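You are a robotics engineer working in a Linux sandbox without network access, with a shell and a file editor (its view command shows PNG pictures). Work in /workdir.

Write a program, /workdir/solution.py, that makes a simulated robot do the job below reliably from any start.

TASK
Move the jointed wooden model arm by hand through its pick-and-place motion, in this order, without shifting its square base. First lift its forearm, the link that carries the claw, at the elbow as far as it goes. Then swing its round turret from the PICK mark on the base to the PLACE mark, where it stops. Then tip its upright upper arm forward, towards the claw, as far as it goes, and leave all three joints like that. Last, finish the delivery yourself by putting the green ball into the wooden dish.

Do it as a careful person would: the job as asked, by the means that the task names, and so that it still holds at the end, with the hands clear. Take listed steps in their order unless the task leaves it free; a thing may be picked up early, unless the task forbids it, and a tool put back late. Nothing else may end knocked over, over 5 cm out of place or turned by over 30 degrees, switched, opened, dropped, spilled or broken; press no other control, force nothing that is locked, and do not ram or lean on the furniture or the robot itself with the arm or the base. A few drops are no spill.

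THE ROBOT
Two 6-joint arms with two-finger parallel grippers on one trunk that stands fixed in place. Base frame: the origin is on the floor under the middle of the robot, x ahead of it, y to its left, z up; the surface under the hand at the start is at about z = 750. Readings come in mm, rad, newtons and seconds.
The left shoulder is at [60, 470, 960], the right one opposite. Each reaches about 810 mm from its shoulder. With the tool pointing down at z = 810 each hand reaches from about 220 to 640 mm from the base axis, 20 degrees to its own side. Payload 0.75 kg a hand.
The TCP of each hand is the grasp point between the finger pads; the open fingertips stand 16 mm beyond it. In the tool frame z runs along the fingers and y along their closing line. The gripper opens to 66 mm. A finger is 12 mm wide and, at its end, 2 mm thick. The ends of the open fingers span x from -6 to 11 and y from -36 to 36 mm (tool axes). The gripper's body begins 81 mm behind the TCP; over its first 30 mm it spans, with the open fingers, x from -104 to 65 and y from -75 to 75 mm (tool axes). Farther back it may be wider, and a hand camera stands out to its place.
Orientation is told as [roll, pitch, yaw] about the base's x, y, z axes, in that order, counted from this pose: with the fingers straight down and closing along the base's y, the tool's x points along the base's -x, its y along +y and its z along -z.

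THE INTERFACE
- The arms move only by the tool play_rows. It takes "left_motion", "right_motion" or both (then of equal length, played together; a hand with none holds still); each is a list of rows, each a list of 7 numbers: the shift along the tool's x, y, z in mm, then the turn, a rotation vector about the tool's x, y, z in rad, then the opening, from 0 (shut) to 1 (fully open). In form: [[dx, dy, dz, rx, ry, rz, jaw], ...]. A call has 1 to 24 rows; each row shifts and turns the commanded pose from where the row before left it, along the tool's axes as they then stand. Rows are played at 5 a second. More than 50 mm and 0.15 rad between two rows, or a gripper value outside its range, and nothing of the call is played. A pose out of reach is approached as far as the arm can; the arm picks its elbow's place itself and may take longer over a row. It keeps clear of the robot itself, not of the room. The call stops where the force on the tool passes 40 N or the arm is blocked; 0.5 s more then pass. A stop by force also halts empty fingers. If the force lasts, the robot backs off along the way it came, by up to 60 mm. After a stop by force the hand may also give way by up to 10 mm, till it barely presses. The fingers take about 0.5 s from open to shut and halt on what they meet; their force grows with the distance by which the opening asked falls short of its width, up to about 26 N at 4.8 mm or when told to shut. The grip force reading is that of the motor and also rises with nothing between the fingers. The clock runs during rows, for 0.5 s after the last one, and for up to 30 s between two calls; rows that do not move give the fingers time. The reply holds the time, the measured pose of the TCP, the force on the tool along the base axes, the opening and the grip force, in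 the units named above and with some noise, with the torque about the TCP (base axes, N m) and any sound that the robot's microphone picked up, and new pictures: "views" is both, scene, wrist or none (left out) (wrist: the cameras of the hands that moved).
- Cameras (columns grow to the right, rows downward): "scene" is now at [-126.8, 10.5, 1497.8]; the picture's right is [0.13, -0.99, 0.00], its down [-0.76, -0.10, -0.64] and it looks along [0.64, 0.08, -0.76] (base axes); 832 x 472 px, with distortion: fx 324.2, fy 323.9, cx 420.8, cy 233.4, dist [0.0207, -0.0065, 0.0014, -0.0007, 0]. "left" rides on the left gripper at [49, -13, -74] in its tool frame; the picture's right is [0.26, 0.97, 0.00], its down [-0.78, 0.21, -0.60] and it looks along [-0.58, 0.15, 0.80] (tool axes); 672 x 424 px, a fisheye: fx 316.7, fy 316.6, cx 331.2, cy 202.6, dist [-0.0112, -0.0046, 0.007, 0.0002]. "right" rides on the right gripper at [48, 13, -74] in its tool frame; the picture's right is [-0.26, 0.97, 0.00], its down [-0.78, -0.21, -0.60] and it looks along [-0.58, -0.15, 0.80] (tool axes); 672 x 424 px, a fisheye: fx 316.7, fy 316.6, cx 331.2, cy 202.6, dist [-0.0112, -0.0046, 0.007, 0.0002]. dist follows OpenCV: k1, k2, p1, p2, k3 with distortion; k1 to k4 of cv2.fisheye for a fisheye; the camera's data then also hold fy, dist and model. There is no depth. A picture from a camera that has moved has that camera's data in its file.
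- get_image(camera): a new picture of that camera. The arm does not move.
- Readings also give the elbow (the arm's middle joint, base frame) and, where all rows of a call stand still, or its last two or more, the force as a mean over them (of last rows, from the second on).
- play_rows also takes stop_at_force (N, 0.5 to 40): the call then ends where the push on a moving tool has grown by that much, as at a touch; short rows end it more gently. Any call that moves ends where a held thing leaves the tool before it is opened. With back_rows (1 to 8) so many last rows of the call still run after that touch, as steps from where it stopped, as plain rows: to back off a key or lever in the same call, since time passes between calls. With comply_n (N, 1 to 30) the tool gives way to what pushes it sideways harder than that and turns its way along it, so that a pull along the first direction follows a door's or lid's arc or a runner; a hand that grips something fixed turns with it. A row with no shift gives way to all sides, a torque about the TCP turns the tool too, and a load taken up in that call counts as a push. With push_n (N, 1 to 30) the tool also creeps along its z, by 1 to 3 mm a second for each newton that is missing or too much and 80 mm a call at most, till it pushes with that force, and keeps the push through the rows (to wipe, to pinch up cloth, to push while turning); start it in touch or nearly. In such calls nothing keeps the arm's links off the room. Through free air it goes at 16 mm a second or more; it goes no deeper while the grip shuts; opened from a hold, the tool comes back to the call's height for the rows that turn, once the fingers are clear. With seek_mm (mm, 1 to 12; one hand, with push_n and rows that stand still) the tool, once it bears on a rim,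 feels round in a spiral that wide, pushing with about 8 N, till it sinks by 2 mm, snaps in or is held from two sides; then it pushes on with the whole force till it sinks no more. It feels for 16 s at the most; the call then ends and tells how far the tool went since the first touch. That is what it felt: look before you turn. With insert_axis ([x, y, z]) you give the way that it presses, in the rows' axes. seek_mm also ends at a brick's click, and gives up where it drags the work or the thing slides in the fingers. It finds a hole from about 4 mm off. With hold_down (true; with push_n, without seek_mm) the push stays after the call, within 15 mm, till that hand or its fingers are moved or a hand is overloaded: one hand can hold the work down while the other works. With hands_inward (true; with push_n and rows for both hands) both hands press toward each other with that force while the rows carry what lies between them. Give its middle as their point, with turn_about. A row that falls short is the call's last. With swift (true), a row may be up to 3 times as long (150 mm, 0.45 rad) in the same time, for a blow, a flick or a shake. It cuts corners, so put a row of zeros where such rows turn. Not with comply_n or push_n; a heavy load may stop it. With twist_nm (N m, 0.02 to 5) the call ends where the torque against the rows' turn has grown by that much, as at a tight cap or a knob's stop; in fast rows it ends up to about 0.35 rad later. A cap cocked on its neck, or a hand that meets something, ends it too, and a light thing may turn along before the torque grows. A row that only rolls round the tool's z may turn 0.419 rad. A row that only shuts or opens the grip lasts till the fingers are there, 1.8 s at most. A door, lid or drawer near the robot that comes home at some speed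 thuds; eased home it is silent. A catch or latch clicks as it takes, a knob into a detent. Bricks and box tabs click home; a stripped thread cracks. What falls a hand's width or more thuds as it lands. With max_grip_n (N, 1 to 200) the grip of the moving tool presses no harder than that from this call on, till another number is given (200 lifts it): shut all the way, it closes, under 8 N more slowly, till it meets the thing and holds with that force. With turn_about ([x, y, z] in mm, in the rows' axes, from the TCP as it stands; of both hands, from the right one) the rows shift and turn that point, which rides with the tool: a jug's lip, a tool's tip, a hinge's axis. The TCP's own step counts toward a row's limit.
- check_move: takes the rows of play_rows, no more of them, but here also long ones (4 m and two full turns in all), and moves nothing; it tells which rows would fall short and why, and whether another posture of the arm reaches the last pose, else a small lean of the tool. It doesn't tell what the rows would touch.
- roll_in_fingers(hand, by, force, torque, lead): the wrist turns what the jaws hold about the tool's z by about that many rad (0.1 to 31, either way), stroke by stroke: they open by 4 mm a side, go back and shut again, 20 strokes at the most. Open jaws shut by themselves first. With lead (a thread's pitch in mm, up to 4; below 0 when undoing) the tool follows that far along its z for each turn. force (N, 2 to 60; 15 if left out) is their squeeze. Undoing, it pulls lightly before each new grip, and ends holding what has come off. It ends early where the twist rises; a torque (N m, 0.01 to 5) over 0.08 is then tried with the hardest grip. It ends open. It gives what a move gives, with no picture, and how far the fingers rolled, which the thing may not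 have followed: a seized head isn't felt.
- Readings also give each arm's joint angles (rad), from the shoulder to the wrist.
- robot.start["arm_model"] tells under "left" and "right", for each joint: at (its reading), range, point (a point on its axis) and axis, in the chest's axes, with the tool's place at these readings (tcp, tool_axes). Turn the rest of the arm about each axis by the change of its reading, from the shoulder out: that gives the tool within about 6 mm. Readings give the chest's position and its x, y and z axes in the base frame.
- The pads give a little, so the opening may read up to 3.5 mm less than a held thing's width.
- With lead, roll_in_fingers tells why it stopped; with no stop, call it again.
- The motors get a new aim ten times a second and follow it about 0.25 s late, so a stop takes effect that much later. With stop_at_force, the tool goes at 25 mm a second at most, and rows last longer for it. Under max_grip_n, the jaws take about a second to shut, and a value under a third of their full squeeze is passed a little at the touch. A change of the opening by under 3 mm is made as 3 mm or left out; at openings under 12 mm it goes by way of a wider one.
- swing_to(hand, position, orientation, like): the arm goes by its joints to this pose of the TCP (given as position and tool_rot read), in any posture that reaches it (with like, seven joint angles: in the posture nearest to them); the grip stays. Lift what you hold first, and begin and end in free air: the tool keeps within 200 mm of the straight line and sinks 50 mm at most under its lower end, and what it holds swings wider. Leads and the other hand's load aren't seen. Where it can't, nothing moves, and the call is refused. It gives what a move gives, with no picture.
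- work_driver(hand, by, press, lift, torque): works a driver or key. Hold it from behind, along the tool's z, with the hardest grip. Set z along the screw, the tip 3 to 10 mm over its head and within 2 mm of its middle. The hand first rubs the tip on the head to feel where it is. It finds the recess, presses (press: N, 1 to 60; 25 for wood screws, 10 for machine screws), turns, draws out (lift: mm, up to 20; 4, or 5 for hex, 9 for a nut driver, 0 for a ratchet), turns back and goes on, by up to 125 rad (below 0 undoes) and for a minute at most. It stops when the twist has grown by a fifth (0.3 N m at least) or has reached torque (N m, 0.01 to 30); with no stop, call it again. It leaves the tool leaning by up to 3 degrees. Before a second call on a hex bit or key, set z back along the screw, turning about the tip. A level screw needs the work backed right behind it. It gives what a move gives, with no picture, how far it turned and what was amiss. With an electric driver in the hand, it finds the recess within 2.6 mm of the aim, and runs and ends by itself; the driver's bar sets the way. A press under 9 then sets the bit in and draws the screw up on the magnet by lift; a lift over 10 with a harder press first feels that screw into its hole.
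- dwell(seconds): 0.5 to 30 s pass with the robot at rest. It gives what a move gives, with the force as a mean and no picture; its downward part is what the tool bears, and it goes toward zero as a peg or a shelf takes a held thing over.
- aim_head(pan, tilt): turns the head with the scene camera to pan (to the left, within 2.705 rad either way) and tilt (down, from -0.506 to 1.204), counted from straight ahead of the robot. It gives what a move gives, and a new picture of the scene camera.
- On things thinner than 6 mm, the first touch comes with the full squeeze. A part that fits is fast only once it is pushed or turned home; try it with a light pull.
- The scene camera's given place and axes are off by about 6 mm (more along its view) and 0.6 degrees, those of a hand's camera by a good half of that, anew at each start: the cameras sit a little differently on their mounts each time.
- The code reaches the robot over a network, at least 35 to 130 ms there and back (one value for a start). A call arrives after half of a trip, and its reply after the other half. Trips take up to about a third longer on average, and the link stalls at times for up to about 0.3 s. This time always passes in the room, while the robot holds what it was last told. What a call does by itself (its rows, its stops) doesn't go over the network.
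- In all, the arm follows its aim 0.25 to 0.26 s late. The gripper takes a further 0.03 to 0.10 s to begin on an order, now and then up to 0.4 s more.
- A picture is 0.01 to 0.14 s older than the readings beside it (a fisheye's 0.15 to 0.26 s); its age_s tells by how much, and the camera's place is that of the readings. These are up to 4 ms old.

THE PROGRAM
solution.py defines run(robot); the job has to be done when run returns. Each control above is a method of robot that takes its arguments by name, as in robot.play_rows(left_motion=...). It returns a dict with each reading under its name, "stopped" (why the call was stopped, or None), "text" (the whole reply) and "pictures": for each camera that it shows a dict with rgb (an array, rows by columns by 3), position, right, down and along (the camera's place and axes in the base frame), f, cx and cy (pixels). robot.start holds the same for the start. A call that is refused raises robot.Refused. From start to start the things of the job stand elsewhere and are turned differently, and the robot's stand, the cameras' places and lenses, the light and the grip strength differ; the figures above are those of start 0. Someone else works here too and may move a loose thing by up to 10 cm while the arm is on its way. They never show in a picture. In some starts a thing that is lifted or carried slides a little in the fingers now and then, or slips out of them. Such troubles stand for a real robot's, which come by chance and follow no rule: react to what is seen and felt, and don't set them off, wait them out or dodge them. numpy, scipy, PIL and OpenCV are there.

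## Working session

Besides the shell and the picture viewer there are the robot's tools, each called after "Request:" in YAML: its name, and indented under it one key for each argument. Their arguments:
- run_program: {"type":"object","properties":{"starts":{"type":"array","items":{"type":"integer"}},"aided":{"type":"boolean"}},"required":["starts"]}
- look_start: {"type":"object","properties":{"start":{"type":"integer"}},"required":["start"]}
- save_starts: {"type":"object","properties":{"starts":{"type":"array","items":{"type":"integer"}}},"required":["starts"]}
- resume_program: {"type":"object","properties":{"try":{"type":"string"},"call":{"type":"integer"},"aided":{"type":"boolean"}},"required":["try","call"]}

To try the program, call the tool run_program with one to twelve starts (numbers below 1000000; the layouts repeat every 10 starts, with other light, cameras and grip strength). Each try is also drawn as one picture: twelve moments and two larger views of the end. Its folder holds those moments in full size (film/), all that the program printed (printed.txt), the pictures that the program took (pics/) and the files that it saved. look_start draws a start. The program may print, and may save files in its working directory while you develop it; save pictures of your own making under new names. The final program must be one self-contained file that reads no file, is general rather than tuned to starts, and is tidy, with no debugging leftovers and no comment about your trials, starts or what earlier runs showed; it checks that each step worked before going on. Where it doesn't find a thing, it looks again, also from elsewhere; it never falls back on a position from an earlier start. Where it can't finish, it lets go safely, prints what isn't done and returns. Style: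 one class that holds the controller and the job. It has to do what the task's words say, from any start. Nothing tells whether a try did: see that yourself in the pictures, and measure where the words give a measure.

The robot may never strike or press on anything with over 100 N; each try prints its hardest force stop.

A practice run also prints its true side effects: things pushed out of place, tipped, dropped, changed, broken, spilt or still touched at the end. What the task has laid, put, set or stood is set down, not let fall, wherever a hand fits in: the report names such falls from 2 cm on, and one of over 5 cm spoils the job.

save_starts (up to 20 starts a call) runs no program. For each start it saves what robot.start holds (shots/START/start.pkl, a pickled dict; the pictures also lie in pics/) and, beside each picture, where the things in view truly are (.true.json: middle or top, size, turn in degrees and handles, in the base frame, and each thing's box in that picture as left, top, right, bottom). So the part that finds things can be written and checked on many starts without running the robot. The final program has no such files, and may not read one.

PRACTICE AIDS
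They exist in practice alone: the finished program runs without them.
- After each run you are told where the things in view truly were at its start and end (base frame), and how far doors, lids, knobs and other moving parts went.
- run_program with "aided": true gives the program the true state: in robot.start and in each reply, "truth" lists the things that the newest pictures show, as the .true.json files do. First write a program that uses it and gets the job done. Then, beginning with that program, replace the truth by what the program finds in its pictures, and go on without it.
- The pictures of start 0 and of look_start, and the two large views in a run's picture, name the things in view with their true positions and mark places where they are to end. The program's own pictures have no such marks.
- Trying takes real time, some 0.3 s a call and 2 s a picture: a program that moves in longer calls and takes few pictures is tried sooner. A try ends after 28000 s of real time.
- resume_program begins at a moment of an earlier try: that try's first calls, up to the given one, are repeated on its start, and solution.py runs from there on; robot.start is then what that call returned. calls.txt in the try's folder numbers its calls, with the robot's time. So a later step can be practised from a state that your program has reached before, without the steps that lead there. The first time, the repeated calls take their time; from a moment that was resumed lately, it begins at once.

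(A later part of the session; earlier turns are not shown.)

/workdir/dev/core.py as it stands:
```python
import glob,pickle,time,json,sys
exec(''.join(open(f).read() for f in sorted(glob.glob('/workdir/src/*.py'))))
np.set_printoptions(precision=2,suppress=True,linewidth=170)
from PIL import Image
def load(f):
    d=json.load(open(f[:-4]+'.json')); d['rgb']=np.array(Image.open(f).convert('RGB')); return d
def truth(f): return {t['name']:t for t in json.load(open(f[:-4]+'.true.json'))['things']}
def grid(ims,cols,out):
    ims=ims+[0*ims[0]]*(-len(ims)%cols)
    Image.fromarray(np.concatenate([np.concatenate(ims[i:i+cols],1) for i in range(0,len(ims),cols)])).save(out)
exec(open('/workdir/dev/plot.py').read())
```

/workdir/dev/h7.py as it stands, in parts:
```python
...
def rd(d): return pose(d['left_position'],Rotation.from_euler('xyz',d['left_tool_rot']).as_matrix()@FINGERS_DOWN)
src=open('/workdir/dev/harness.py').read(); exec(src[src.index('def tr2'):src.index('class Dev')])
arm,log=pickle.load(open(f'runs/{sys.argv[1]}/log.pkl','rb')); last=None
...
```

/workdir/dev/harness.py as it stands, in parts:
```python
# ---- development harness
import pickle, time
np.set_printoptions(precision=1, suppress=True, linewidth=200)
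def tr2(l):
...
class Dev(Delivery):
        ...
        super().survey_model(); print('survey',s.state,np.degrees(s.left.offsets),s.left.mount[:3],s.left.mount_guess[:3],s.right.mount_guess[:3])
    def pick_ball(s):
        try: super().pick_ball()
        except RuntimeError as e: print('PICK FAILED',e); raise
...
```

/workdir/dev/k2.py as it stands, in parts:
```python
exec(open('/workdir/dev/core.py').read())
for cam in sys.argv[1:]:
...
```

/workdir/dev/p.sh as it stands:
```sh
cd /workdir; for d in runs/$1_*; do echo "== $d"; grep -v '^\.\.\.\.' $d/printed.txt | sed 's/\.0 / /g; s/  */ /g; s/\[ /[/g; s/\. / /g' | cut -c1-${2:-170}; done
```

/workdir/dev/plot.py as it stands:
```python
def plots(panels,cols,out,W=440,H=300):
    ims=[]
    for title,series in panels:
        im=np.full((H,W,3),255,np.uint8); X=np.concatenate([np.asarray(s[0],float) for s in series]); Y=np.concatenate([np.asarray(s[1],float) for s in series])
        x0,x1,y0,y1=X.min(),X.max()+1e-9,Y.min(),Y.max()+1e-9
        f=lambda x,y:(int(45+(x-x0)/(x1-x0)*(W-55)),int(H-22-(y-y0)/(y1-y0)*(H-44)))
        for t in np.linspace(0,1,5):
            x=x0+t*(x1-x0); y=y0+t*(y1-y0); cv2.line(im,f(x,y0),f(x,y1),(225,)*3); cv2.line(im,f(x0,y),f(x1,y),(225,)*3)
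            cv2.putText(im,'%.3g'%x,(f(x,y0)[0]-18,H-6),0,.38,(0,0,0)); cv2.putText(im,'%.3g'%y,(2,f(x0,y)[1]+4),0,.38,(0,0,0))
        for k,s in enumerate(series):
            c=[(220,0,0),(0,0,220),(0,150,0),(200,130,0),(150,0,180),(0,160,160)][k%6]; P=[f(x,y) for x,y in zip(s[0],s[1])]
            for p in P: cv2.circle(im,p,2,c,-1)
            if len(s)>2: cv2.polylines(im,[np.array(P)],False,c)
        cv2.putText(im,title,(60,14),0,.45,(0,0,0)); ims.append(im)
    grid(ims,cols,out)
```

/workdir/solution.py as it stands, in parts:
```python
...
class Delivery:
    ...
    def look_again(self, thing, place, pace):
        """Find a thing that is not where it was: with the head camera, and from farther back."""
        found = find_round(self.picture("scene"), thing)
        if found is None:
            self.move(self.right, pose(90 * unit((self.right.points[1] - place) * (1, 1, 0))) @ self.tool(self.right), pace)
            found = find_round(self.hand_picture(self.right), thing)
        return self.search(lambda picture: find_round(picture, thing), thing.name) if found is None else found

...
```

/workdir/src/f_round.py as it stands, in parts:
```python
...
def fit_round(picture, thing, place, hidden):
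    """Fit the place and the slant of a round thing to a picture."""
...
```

Request:
run_program:
  starts: [3,5,8,9]
  aided: true

```text
start 3: the program ran to its end; ended at 213 s after 122 calls; force stops 0; side effects: none; picture: runs/019_start3/film.png
truly, at the start (base frame, mm): wooden forearm middle [593.0, -4.0, 946.0], turned to 21.9 degrees (shut 0.0, open 50.0); wooden turret middle [590.0, 113.0, 791.0], turned to 0.0 degrees (shut 0.0, open 90.0); wooden upper arm middle [590.0, 105.0, 884.0], turned to 25.0 degrees (shut 0.0, open 25.0); green ball middle [562.0, -44.0, 766.0], turned 119.0 degrees; wooden dish top [381.0, -174.0, 754.0], turned 91.0 degrees; blue claw tab middle [575.0, -47.0, 952.0], turned to -6.0 degrees (shut -6.0, open 16.0); wooden dish middle [381.0, -174.0, 765.0], turned 91.0 degrees; upper wing nut middle [573.0, 100.0, 939.0], turned to -0.0 degrees (shut 0.0, open -180.0); lamp shade middle [576.0, -304.0, 1127.0], turned to -0.0 degrees (shut 0.0, open -35.0); green ball seat middle [550.0, -130.0, 752.0], turned -90.0 degrees
truly, at the end (base frame, mm): wooden forearm middle [429.0, 111.0, 937.0], turned to 50.0 degrees (shut 0.0, open 50.0); wooden turret middle [590.0, 110.0, 791.0], turned to 90.0 degrees (shut 0.0, open 90.0); wooden upper arm middle [560.0, 110.0, 877.0], turned to 0.0 degrees (shut 0.0, open 25.0); green ball middle [375.0, -176.0, 770.0], turned 122.0 degrees; wooden dish top [381.0, -174.0, 754.0], turned 91.0 degrees; upper wing nut middle [533.0, 128.0, 925.0], turned to 0.0 degrees (shut 0.0, open -180.0); blue claw tab middle [386.0, 130.0, 945.0], turned to -6.0 degrees (shut -6.0, open 16.0); lower wing nut middle [588.0, 133.0, 830.0], turned to 0.0 degrees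 (shut 0.0, open -180.0); wooden arm middle [587.0, 110.0, 762.0], turned -91.0 degrees; kitchen scale tare button middle [599.0, 338.0, 769.0], slid to -0.0 (shut 0.0, open 2.0); pencil middle [710.0, 270.0, 754.0], turned -10.0 degrees; lamp shade middle [576.0, -304.0, 1127.0], turned to -0.0 degrees (shut 0.0, open -35.0); kitchen scale middle [680.0, 400.0, 759.0], turned -85.0 degrees; wooden dish middle [381.0, -174.0, 765.0], turned 91.0 degrees; yellow ball middle [650.0, -130.0, 770.0], turned -90.0 degrees; green ball seat middle [550.0, -130.0, 752.0], turned -90.0 degrees
truly, parts that move: wooden forearm turns from 0 (shut) to 50 (open) degrees: 21.9 at the start, 21.1 to 50 on the way, 50 at the end; wooden turret turns from 0 (shut) to 90 (open) degrees: 0 at the start, 0 to 90 on the way, 90 at the end; wooden upper arm turns from 0 (shut) to 25 (open) degrees: 25 at the start, -0 to 25 on the way, 0 at the end; blue claw tab turns from -6 (shut) to 16 (open) degrees: -6 at the start, -6 to -6 on the way, -6 at the end; upper wing nut turns from 0 (shut) to -180 (open) degrees: -0 at the start, -0 to -0 on the way, 0 at the end; lamp shade turns from 0 (shut) to -35 (open) degrees: -0 at the start, -0 to -0 on the way, -0 at the end; kitchen scale tare button slides from 0 (shut) to 2 (open) mm: -0 at the start, -0 to -0 on the way, -0 at the end; lower wing nut turns from 0 (shut) to -180 (open) degrees: 0 at the start, 0 to 0 on the way, 0 at the end
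survey [596.3 114.8 749.2 -89.3  -0.2   4.8  21.4] [-1.  -0.3  0.4  1.4 -1.3 -0.5] [-1.9  2.5  1.3] [-3.2  1.6  0.8] [-3.8 -3.7 -1. ]
pinch True [ 1.1 -0.8 -0.9] 13.9 joint 2 [596.1 114.8 749.  -89.3   0.8   4.7  49.3] <1.2 5.0 50.0|590,110 -90.0> t 89.4
pinch True [ 1.1  1.1 -1.8] 14.5 joint 0 [594.6 115.  748.7 -89.8  89.9   4.7  49.6] <90.0 5.0 50.0|589,111 -91.0> t 134.2
pinch True [ 1.6 -1.2 -0.4] 13.9 joint 1 [592.3 114.3 748.5 -90.7  91.1  29.4  50.1] <90.0 30.0 50.0|587,110 -91.0> t 169.2
   17 g head [584.7 -41.  766.4] 0.96/0.93/89 0.38/0.30/28
   18 w head [ 400.9 -172.   770.3] 0.95/0.75/51 0.47/0.15/10
   19 g hand [567.4 -47.  763.5] 0.99/0.97/93 0.15/0.07/3
   20 g hand [566.1 -46.5 764.9] 0.98/0.94/92 0.45/0.19/11
   21 g hand [565.2 -47.8 766. ] 0.99/0.87/90 0.40/0.00/0
   22 w hand [ 383.8 -178.7  769.6] 0.68/1.00/27 0.54/0.56/23
   23 w hand [ 383.7 -178.1  769.6] 0.68/1.00/27 0.65/0.00/0
   24 g head [ 399.6 -176.4  766.6] 0.95/0.97/87 0.39/0.28/26
   25 w head [ 400.8 -172.   770.3] 0.82/0.71/48 0.47/0.13/9
Done: the three joints stand at their stops and the ball lies in the dish.

start 5: the program ran to its end; ended at 216 s after 114 calls; force stops 0; side effects: none; picture: runs/019_start5/film.png
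truly, at the start (base frame, mm): wooden forearm middle [543.0, 46.0, 946.0], turned to 21.9 degrees (shut 0.0, open 50.0); wooden turret middle [540.0, 163.0, 791.0], turned to 0.0 degrees (shut 0.0, open 90.0); wooden upper arm middle [540.0, 155.0, 884.0], turned to 25.0 degrees (shut 0.0, open 25.0); green ball middle [516.0, -140.0, 766.0], turned -137.0 degrees; wooden dish top [371.0, -205.0, 754.0], turned -47.0 degrees; upper wing nut middle [523.0, 150.0, 939.0], turned to -0.0 degrees (shut 0.0, open -180.0); blue claw tab middle [525.0, 2.0, 952.0], turned to -6.0 degrees (shut -6.0, open 16.0); lower wing nut middle [517.0, 160.0, 830.0], turned to 0.0 degrees (shut 0.0, open -180.0); cardboard chute middle [555.0, -706.0, 792.0], turned -90.0 degrees; wooden arm middle [540.0, 160.0, 762.0], turned -90.0 degrees; duct tape roll middle [682.0, -694.0, 777.0], turned -90.0 degrees; computer mouse middle [610.0, -875.0, 766.0], turned -98.0 degrees; left mouse button middle [636.0, -865.0, 774.0], slid to -0.0 (shut 0.0, open 1.0); lamp shade middle [528.0, -262.0, 1126.0], turned to -0.8 degrees (shut 0.0, open -35.0)
truly, at the end (base frame, mm): wooden forearm middle [380.0, 159.0, 937.0], turned to 49.8 degrees (shut 0.0, open 50.0); wooden turret middle [541.0, 160.0, 791.0], turned to 89.4 degrees (shut 0.0, open 90.0); wooden upper arm middle [511.0, 161.0, 877.0], turned to 0.1 degrees (shut 0.0, open 25.0); green ball middle [368.0, -207.0, 770.0], turned -133.0 degrees; wooden dish top [371.0, -205.0, 754.0], turned -47.0 degrees; upper wing nut middle [484.0, 178.0, 925.0], turned to 0.0 degrees (shut 0.0, open -180.0); blue claw tab middle [337.0, 177.0, 945.0], turned to -6.0 degrees (shut -6.0, open 16.0); lower wing nut middle [538.0,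 184.0, 830.0], turned to 0.0 degrees (shut 0.0, open -180.0); wooden arm middle [538.0, 161.0, 762.0], turned -91.0 degrees; kitchen scale tare button middle [549.0, 388.0, 769.0], slid to -0.0 (shut 0.0, open 2.0); lamp shade middle [528.0, -262.0, 1126.0], turned to -0.8 degrees (shut 0.0, open -35.0); pencil middle [660.0, 320.0, 754.0], turned -10.0 degrees; kitchen scale middle [630.0, 450.0, 759.0], turned -85.0 degrees; wooden dish middle [371.0, -205.0, 765.0], turned -47.0 degrees; yellow ball middle [600.0, -80.0, 770.0], turned -90.0 degrees; green ball seat middle [500.0, -80.0, 752.0], turned -90.0 degrees
truly, parts that move: wooden forearm turns from 0 (shut) to 50 (open) degrees: 21.9 at the start, 20.8 to 50 on the way, 49.8 at the end; wooden turret turns from 0 (shut) to 90 (open) degrees: 0 at the start, 0 to 90 on the way, 89.4 at the end; wooden upper arm turns from 0 (shut) to 25 (open) degrees: 25 at the start, 0.1 to 25 on the way, 0.1 at the end; upper wing nut turns from 0 (shut) to -180 (open) degrees: -0 at the start, -0 to -0 on the way, 0 at the end; blue claw tab turns from -6 (shut) to 16 (open) degrees: -6 at the start, -6 to -6 on the way, -6 at the end; lower wing nut turns from 0 (shut) to -180 (open) degrees: 0 at the start, 0 to 0 on the way, 0 at the end; left mouse button slides from 0 (shut) to 1 (open) mm: -0 at the start, -0 to -0 on the way, -0 at the end; lamp shade turns from 0 (shut) to -35 (open) degrees: -0.8 at the start, -0.8 to -0.8 on the way, -0.8 at the end
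survey [539.5 159.5 748.9 -90.    0.    5.3  21.7] [-0.6 -0.2  0.1  2.2  0.1 -0.9] [ 0.4 -2.7 -0.3] [-1.6 -3.9 -0.2] [2.  0.  1.5]
pinch True [ 0.8 -1.4 -1.3] 14.0 joint 2 [538.7 159.1 748.7 -90.3   1.1   5.1  49.2] <1.8 5.1 50.0|540,160 -90.0> t 90.8
pinch True [ 1.9 -1.1 -0. ] 14.5 joint 0 [537.5 160.2 748.7 -91.   88.8   5.4  49.3] <90.0 5.3 49.9|538,161 -91.0> t 136.8
pinch True [ 1.9 -0.9 -0.9] 14.0 joint 1 [537.3 160.4 748.6 -91.   89.6  29.5  49.6] <89.4 29.9 49.8|538,161 -91.0> t 174.2
   17 g head [ 525.4 -144.7  766.4] 0.92/1.00/94 0.39/0.36/34
   18 w head [ 376.5 -210.8  770.5] 0.95/0.82/56 0.79/0.40/27
   19 g hand [ 518.8 -143.5  759.3] 0.92/1.00/92 0.37/0.11/10
   20 g hand [ 519.9 -143.1  761.5] 0.92/0.91/89 0.30/0.41/16
   21 g hand [ 519.  -143.9  763.1] 0.94/0.76/78 0.17/0.18/7
   22 w hand [ 373.2 -209.7  764.4] 0.76/0.72/23 0.43/0.31/13
   23 g head [ 379.7 -213.7  766.5] 0.94/0.92/83 0.39/0.36/34
   24 w head [ 376.2 -211.   770.5] 0.82/0.78/53 0.80/0.32/22
Done: the three joints stand at their stops and the ball lies in the dish.

start 8: the program ran to its end; ended at 204 s after 116 calls; force stops 0; side effects: none; picture: runs/019_start8/film.png
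truly, at the start (base frame, mm): wooden forearm middle [543.0, 46.0, 946.0], turned to 21.9 degrees (shut 0.0, open 50.0); wooden turret middle [540.0, 163.0, 791.0], turned to 0.0 degrees (shut 0.0, open 90.0); wooden upper arm middle [540.0, 155.0, 884.0], turned to 25.0 degrees (shut 0.0, open 25.0); green ball middle [531.0, -119.0, 766.0], turned 94.0 degrees; wooden dish top [392.0, -130.0, 754.0], turned 10.0 degrees; blue claw tab middle [525.0, 2.0, 952.0], turned to -6.0 degrees (shut -6.0, open 16.0); lamp shade middle [526.0, -254.0, 1127.0], turned to -0.0 degrees (shut 0.0, open -35.0); upper wing nut middle [523.0, 150.0, 939.0], turned to -0.0 degrees (shut 0.0, open -180.0); wooden dish middle [392.0, -130.0, 765.0], turned 10.0 degrees; lower wing nut middle [517.0, 160.0, 830.0], turned to 0.0 degrees (shut 0.0, open -180.0); green ball seat middle [500.0, -80.0, 752.0], turned -90.0 degrees; lamp arm middle [693.0, -159.0, 1189.0], turned to -0.0 degrees (shut 0.0, open 30.0); yellow ball middle [600.0, -80.0, 770.0], turned -90.0 degrees
truly, at the end (base frame, mm): wooden forearm middle [381.0, 157.0, 936.0], turned to 49.7 degrees (shut 0.0, open 50.0); wooden turret middle [543.0, 159.0, 791.0], turned to 89.8 degrees (shut 0.0, open 90.0); wooden upper arm middle [512.0, 159.0, 877.0], turned to 0.0 degrees (shut 0.0, open 25.0); green ball middle [390.0, -130.0, 770.0], turned 105.0 degrees; wooden dish top [392.0, -130.0, 754.0], turned 10.0 degrees; upper wing nut middle [485.0, 176.0, 925.0], turned to -0.0 degrees (shut 0.0, open -180.0); blue claw tab middle [338.0, 174.0, 944.0], turned to -6.0 degrees (shut -6.0, open 16.0); lower wing nut middle [540.0, 183.0, 830.0], turned to -0.0 degrees (shut 0.0, open -180.0); wooden arm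 middle [540.0, 159.0, 762.0], turned -90.0 degrees; kitchen scale tare button middle [549.0, 388.0, 769.0], slid to -0.0 (shut 0.0, open 2.0); lamp shade middle [526.0, -254.0, 1127.0], turned to -0.0 degrees (shut 0.0, open -35.0); pencil middle [660.0, 320.0, 754.0], turned -10.0 degrees; kitchen scale middle [630.0, 450.0, 759.0], turned -85.0 degrees; wooden dish middle [392.0, -130.0, 765.0], turned 10.0 degrees; yellow ball middle [600.0, -80.0, 770.0], turned -90.0 degrees; green ball seat middle [500.0, -80.0, 752.0], turned -90.0 degrees
truly, parts that move: wooden forearm turns from 0 (shut) to 50 (open) degrees: 21.9 at the start, 21.9 to 50 on the way, 49.7 at the end; wooden turret turns from 0 (shut) to 90 (open) degrees: 0 at the start, 0 to 90 on the way, 89.8 at the end; wooden upper arm turns from 0 (shut) to 25 (open) degrees: 25 at the start, -0 to 25 on the way, 0 at the end; blue claw tab turns from -6 (shut) to 16 (open) degrees: -6 at the start, -6 to -6 on the way, -6 at the end; lamp shade turns from 0 (shut) to -35 (open) degrees: -0 at the start, -0 to -0 on the way, -0 at the end; upper wing nut turns from 0 (shut) to -180 (open) degrees: -0 at the start, -0 to -0 on the way, -0 at the end; lower wing nut turns from 0 (shut) to -180 (open) degrees: 0 at the start, 0 to 0 on the way, -0 at the end; lamp arm turns from 0 (shut) to 30 (open) degrees: -0 at the start, -0 to -0 on the way, -0 at the end
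survey [542.7 162.1 750.2 -89.9   1.    4.6  21.9] [ 0.7  0.2 -0.3 -2.6  0.1 -0.3] [ 3.3 -1.3 -0.2] [ 1.9 -1.7 -0.2] [-1.5  2.1 -0.2]
pinch True [-0.1 -0.2  0.5] 14.0 joint 2 [542.4 161.8 749.9 -90.1   0.6   4.6  49.5] <0.4 5.1 50.0|540,159 -90.0> t 87.5
pinch True [ 0.1 -0.4  0. ] 14.7 joint 0 [541.2 161.7 749.6 -90.1  90.    5.1  49.5] <89.4 5.2 49.6|540,159 -90.0> t 131.1
pinch True [ 0.8 -1.8  1.2] 13.6 joint 1 [541.1 161.9 749.  -90.1  89.7  31.   50.7] <89.8 30.0 49.7|540,159 -90.0> t 166.2
   17 g head [ 531.2 -120.5  766.3] 0.90/0.84/79 0.37/0.33/30
   18 w head [ 390.  -129.4  770.4] 0.93/0.62/42 0.64/0.28/19
   19 g hand [ 535.3 -118.2  760.6] 0.90/1.00/92 0.38/0.10/9
   20 g hand [ 534.6 -119.1  763.3] 0.88/1.00/96 0.34/0.40/21
   21 g hand [ 532.9 -120.6  764.8] 0.92/0.77/77 0.24/0.31/11
   22 w hand [ 393.8 -128.1  766.7] 0.66/0.76/26 0.46/0.63/24
   23 g head [ 392.9 -132.1  766.5] 0.94/0.94/85 0.39/0.38/35
   24 w head [ 389.9 -129.7  770.3] 0.80/0.63/43 0.64/0.22/15
Done: the three joints stand at their stops and the ball lies in the dish.

start 9: the program ran to its end; ended at 211 s after 117 calls; force stops 0; side effects: none; picture: runs/019_start9/film.png
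truly, at the start (base frame, mm): wooden forearm middle [543.0, 46.0, 946.0], turned to 21.9 degrees (shut 0.0, open 50.0); wooden turret middle [540.0, 163.0, 791.0], turned to 0.0 degrees (shut 0.0, open 90.0); wooden upper arm middle [540.0, 155.0, 884.0], turned to 25.0 degrees (shut 0.0, open 25.0); green ball middle [550.0, -31.0, 766.0], turned 171.0 degrees; wooden dish top [356.0, -122.0, 754.0], turned -18.0 degrees; upper wing nut middle [523.0, 150.0, 939.0], turned to -0.0 degrees (shut 0.0, open -180.0); blue claw tab middle [525.0, 2.0, 952.0], turned to -6.0 degrees (shut -6.0, open 16.0); lamp shade middle [526.0, -254.0, 1127.0], turned to -0.0 degrees (shut 0.0, open -35.0); wooden dish middle [356.0, -122.0, 765.0], turned -18.0 degrees; lower wing nut middle [517.0, 160.0, 830.0], turned to 0.0 degrees (shut 0.0, open -180.0); green ball seat middle [500.0, -80.0, 752.0], turned -90.0 degrees; wooden arm middle [540.0, 160.0, 762.0], turned -90.0 degrees; kitchen scale tare button middle [549.0, 388.0, 769.0], slid to -0.0 (shut 0.0, open 2.0); lamp arm middle [693.0, -159.0, 1189.0], turned to -0.0 degrees (shut 0.0, open 30.0); yellow ball middle [600.0, -80.0, 770.0], turned -90.0 degrees
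truly, at the end (base frame, mm): wooden forearm middle [381.0, 156.0, 937.0], turned to 50.0 degrees (shut 0.0, open 50.0); wooden turret middle [542.0, 159.0, 791.0], turned to 89.6 degrees (shut 0.0, open 90.0); wooden upper arm middle [512.0, 159.0, 877.0], turned to 0.0 degrees (shut 0.0, open 25.0); green ball middle [355.0, -125.0, 770.0], turned -177.0 degrees; wooden dish top [356.0, -122.0, 754.0], turned -18.0 degrees; upper wing nut middle [484.0, 176.0, 925.0], turned to 0.0 degrees (shut 0.0, open -180.0); blue claw tab middle [338.0, 174.0, 945.0], turned to -6.0 degrees (shut -6.0, open 16.0); lower wing nut middle [539.0, 183.0, 830.0], turned to -0.0 degrees (shut 0.0, open -180.0); wooden arm middle [539.0, 159.0, 762.0], turned -90.0 degrees; kitchen scale tare button middle [549.0, 388.0, 769.0], slid to -0.0 (shut 0.0, open 2.0); lamp shade middle [526.0, -254.0, 1127.0], turned to -0.0 degrees (shut 0.0, open -35.0); pencil middle [660.0, 320.0, 754.0], turned -10.0 degrees; kitchen scale middle [630.0, 450.0, 759.0], turned -85.0 degrees; wooden dish middle [356.0, -122.0, 765.0], turned -18.0 degrees; yellow ball middle [600.0, -80.0, 770.0], turned -90.0 degrees; green ball seat middle [500.0, -80.0, 752.0], turned -90.0 degrees
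truly, parts that move: wooden forearm turns from 0 (shut) to 50 (open) degrees: 21.9 at the start, 21.9 to 50 on the way, 50 at the end; wooden turret turns from 0 (shut) to 90 (open) degrees: 0 at the start, 0 to 90 on the way, 89.6 at the end; wooden upper arm turns from 0 (shut) to 25 (open) degrees: 25 at the start, -0 to 25 on the way, 0 at the end; upper wing nut turns from 0 (shut) to -180 (open) degrees: -0 at the start, -0 to -0 on the way, 0 at the end; blue claw tab turns from -6 (shut) to 16 (open) degrees: -6 at the start, -6 to -6 on the way, -6 at the end; lamp shade turns from 0 (shut) to -35 (open) degrees: -0 at the start, -0 to -0 on the way, -0 at the end; lower wing nut turns from 0 (shut) to -180 (open) degrees: 0 at the start, 0 to 0 on the way, -0 at the end; kitchen scale tare button slides from 0 (shut) to 2 (open) mm: -0 at the start, -0 to -0 on the way, -0 at the end
survey [546.  154.3 748.8 -90.3  -0.1   5.   21.5] [-0.5  0.1 -0.3  2.7 -2.   2.1] [-4.4  0.2  7.1] [-7.2  1.   6.5] [-3.   1.4  8.3]
pinch True [ 1.  -1.4  0.1] 14.1 joint 2 [545.8 154.3 748.6 -90.4   0.1   4.9  49.4] <0.5 5.0 50.0|540,160 -90.0> t 86.1
pinch True [ 0.4 -1.3 -0.4] 15.0 joint 0 [545.  154.  748.4 -90.4  89.9   5.2  49. ] <90.0 5.4 49.3|540,160 -90.0> t 129.5
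pinch True [ 0.3 -0.1  0. ] 13.8 joint 1 [544.3 154.3 748.2 -90.8  88.7  30.6  50.1] <89.6 30.0 50.0|539,159 -90.0> t 168.4
   17 g head [551.3 -32.8 766.4] 0.94/0.90/85 0.41/0.46/42
   18 w head [ 354.8 -121.8  770.5] 0.92/0.53/36 0.62/0.41/28
   19 g hand [554.4 -28.3 759.5] 0.96/0.91/86 0.06/0.00/0
   20 g hand [551.6 -26.1 761.9] 0.94/0.96/98 0.09/0.97/99
   21 g hand [549.8 -26.3 763.1] 0.95/0.83/90 0.26/0.83/91
   22 w hand [ 356.  -116.5  765.6] 0.65/0.83/25 0.54/0.29/10
   23 g head [ 357.4 -127.9  766.5] 0.94/0.97/85 0.41/0.33/30
   24 w head [ 355.5 -121.1  770.4] 0.80/0.57/38 0.59/0.24/16
Done: the three joints stand at their stops and the ball lies in the dish.
```

View /workdir/runs/019_start3/film.png

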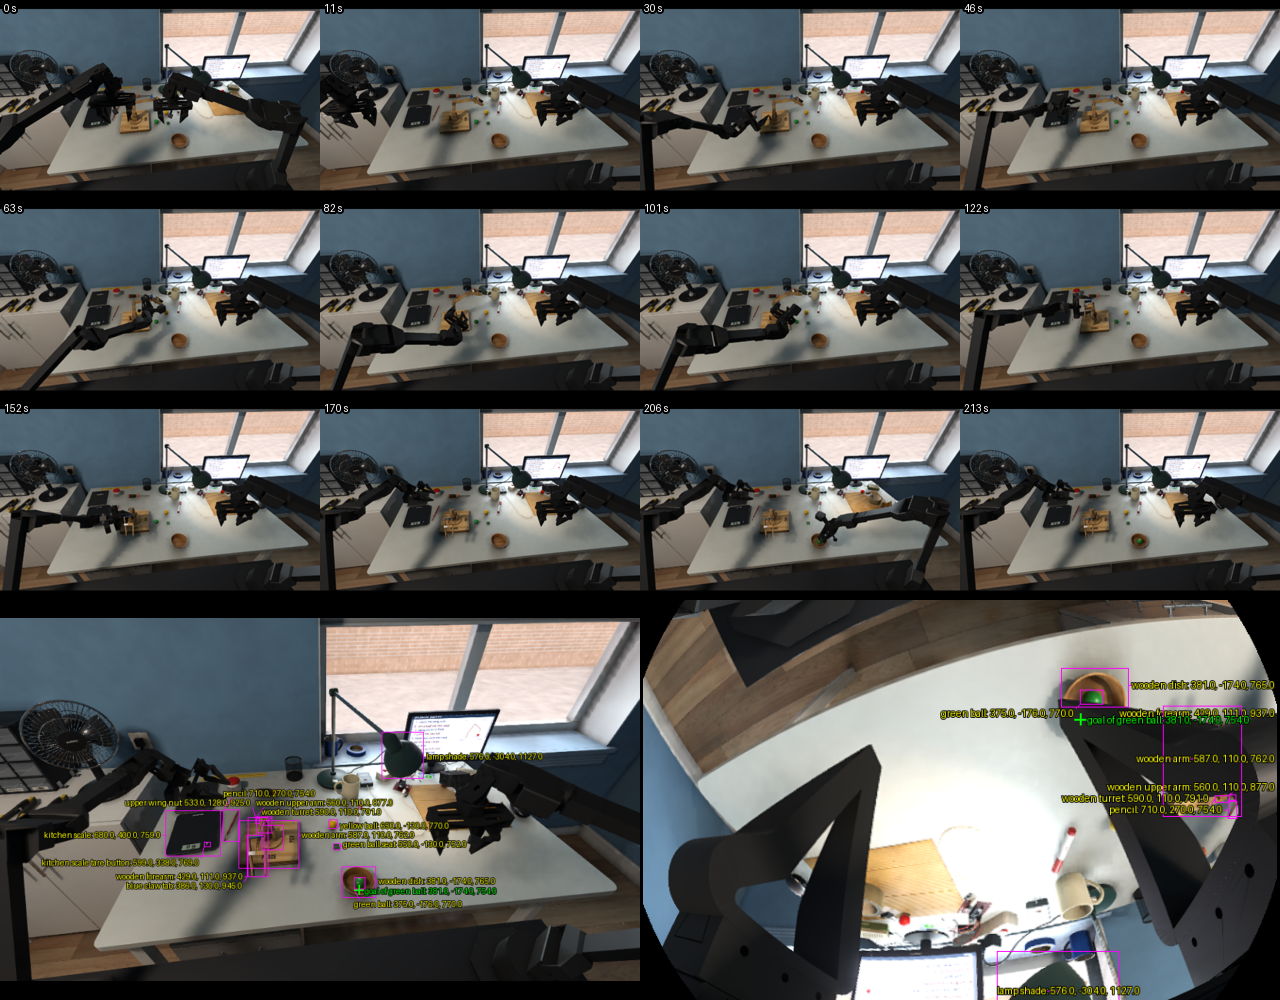

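```bash
cd /workdir && sed -i '/DEBUG/d' src/f_round.py && cat > dev/dbg.sed <<'E'
s/^        fit = fit_round(picture, thing, place, hidden)$/&; DEBUG.append((score[cell], fit.share, fit.count, *fit.place))/
E
cat > dev/b.sh <<'E'
cd /workdir
if [ -z "$1" ]; then cat src/*.py > solution.py; else (cat src/[a-y]*.py | sed -f dev/dbg.sed; cat dev/harness.py; echo "$1") > solution.py; fi
python3 -c "import ast;ast.parse(open('solution.py').read())"
E
python3 - <<'E'
p='/workdir/dev/harness.py'; s=open(p).read()
s=s.replace("import pickle, time\n","""import pickle, time, builtins
DEBUG=[]
def print(*a,**k):
    with open('dbg.txt','a') as f: builtins.print(*a,**k,file=f)
    if str(a[0]).split(' ')[0] in ('STOPPED','SHORT','SOUND','NOT','PICK','PLACE','Not','A','AGAIN'): builtins.print(*a,**k)
""")
s=s.replace("    def pick_ball(s):","    def look_again(s,*a):\n        print('AGAIN',a[0].name,s.n); return super().look_again(*a)\n    def pick_ball(s):")
open(p,'w').write(s)
p='/workdir/dev/core.py'; s=open(p).read()
s=s.replace("exec(''.join(open(f).read() for f in sorted(glob.glob('/workdir/src/*.py'))))","import subprocess; DEBUG=[]\nexec(subprocess.check_output('cat /workdir/src/*.py | sed -f /workdir/dev/dbg.sed',shell=True,text=True))")
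open(p,'w').write(s)
E
sed -i 's/printed.txt/dbg.txt/' dev/p.sh; sh dev/b.sh "def run(robot): Dev(robot).run()"
```

```text
(no output)
```

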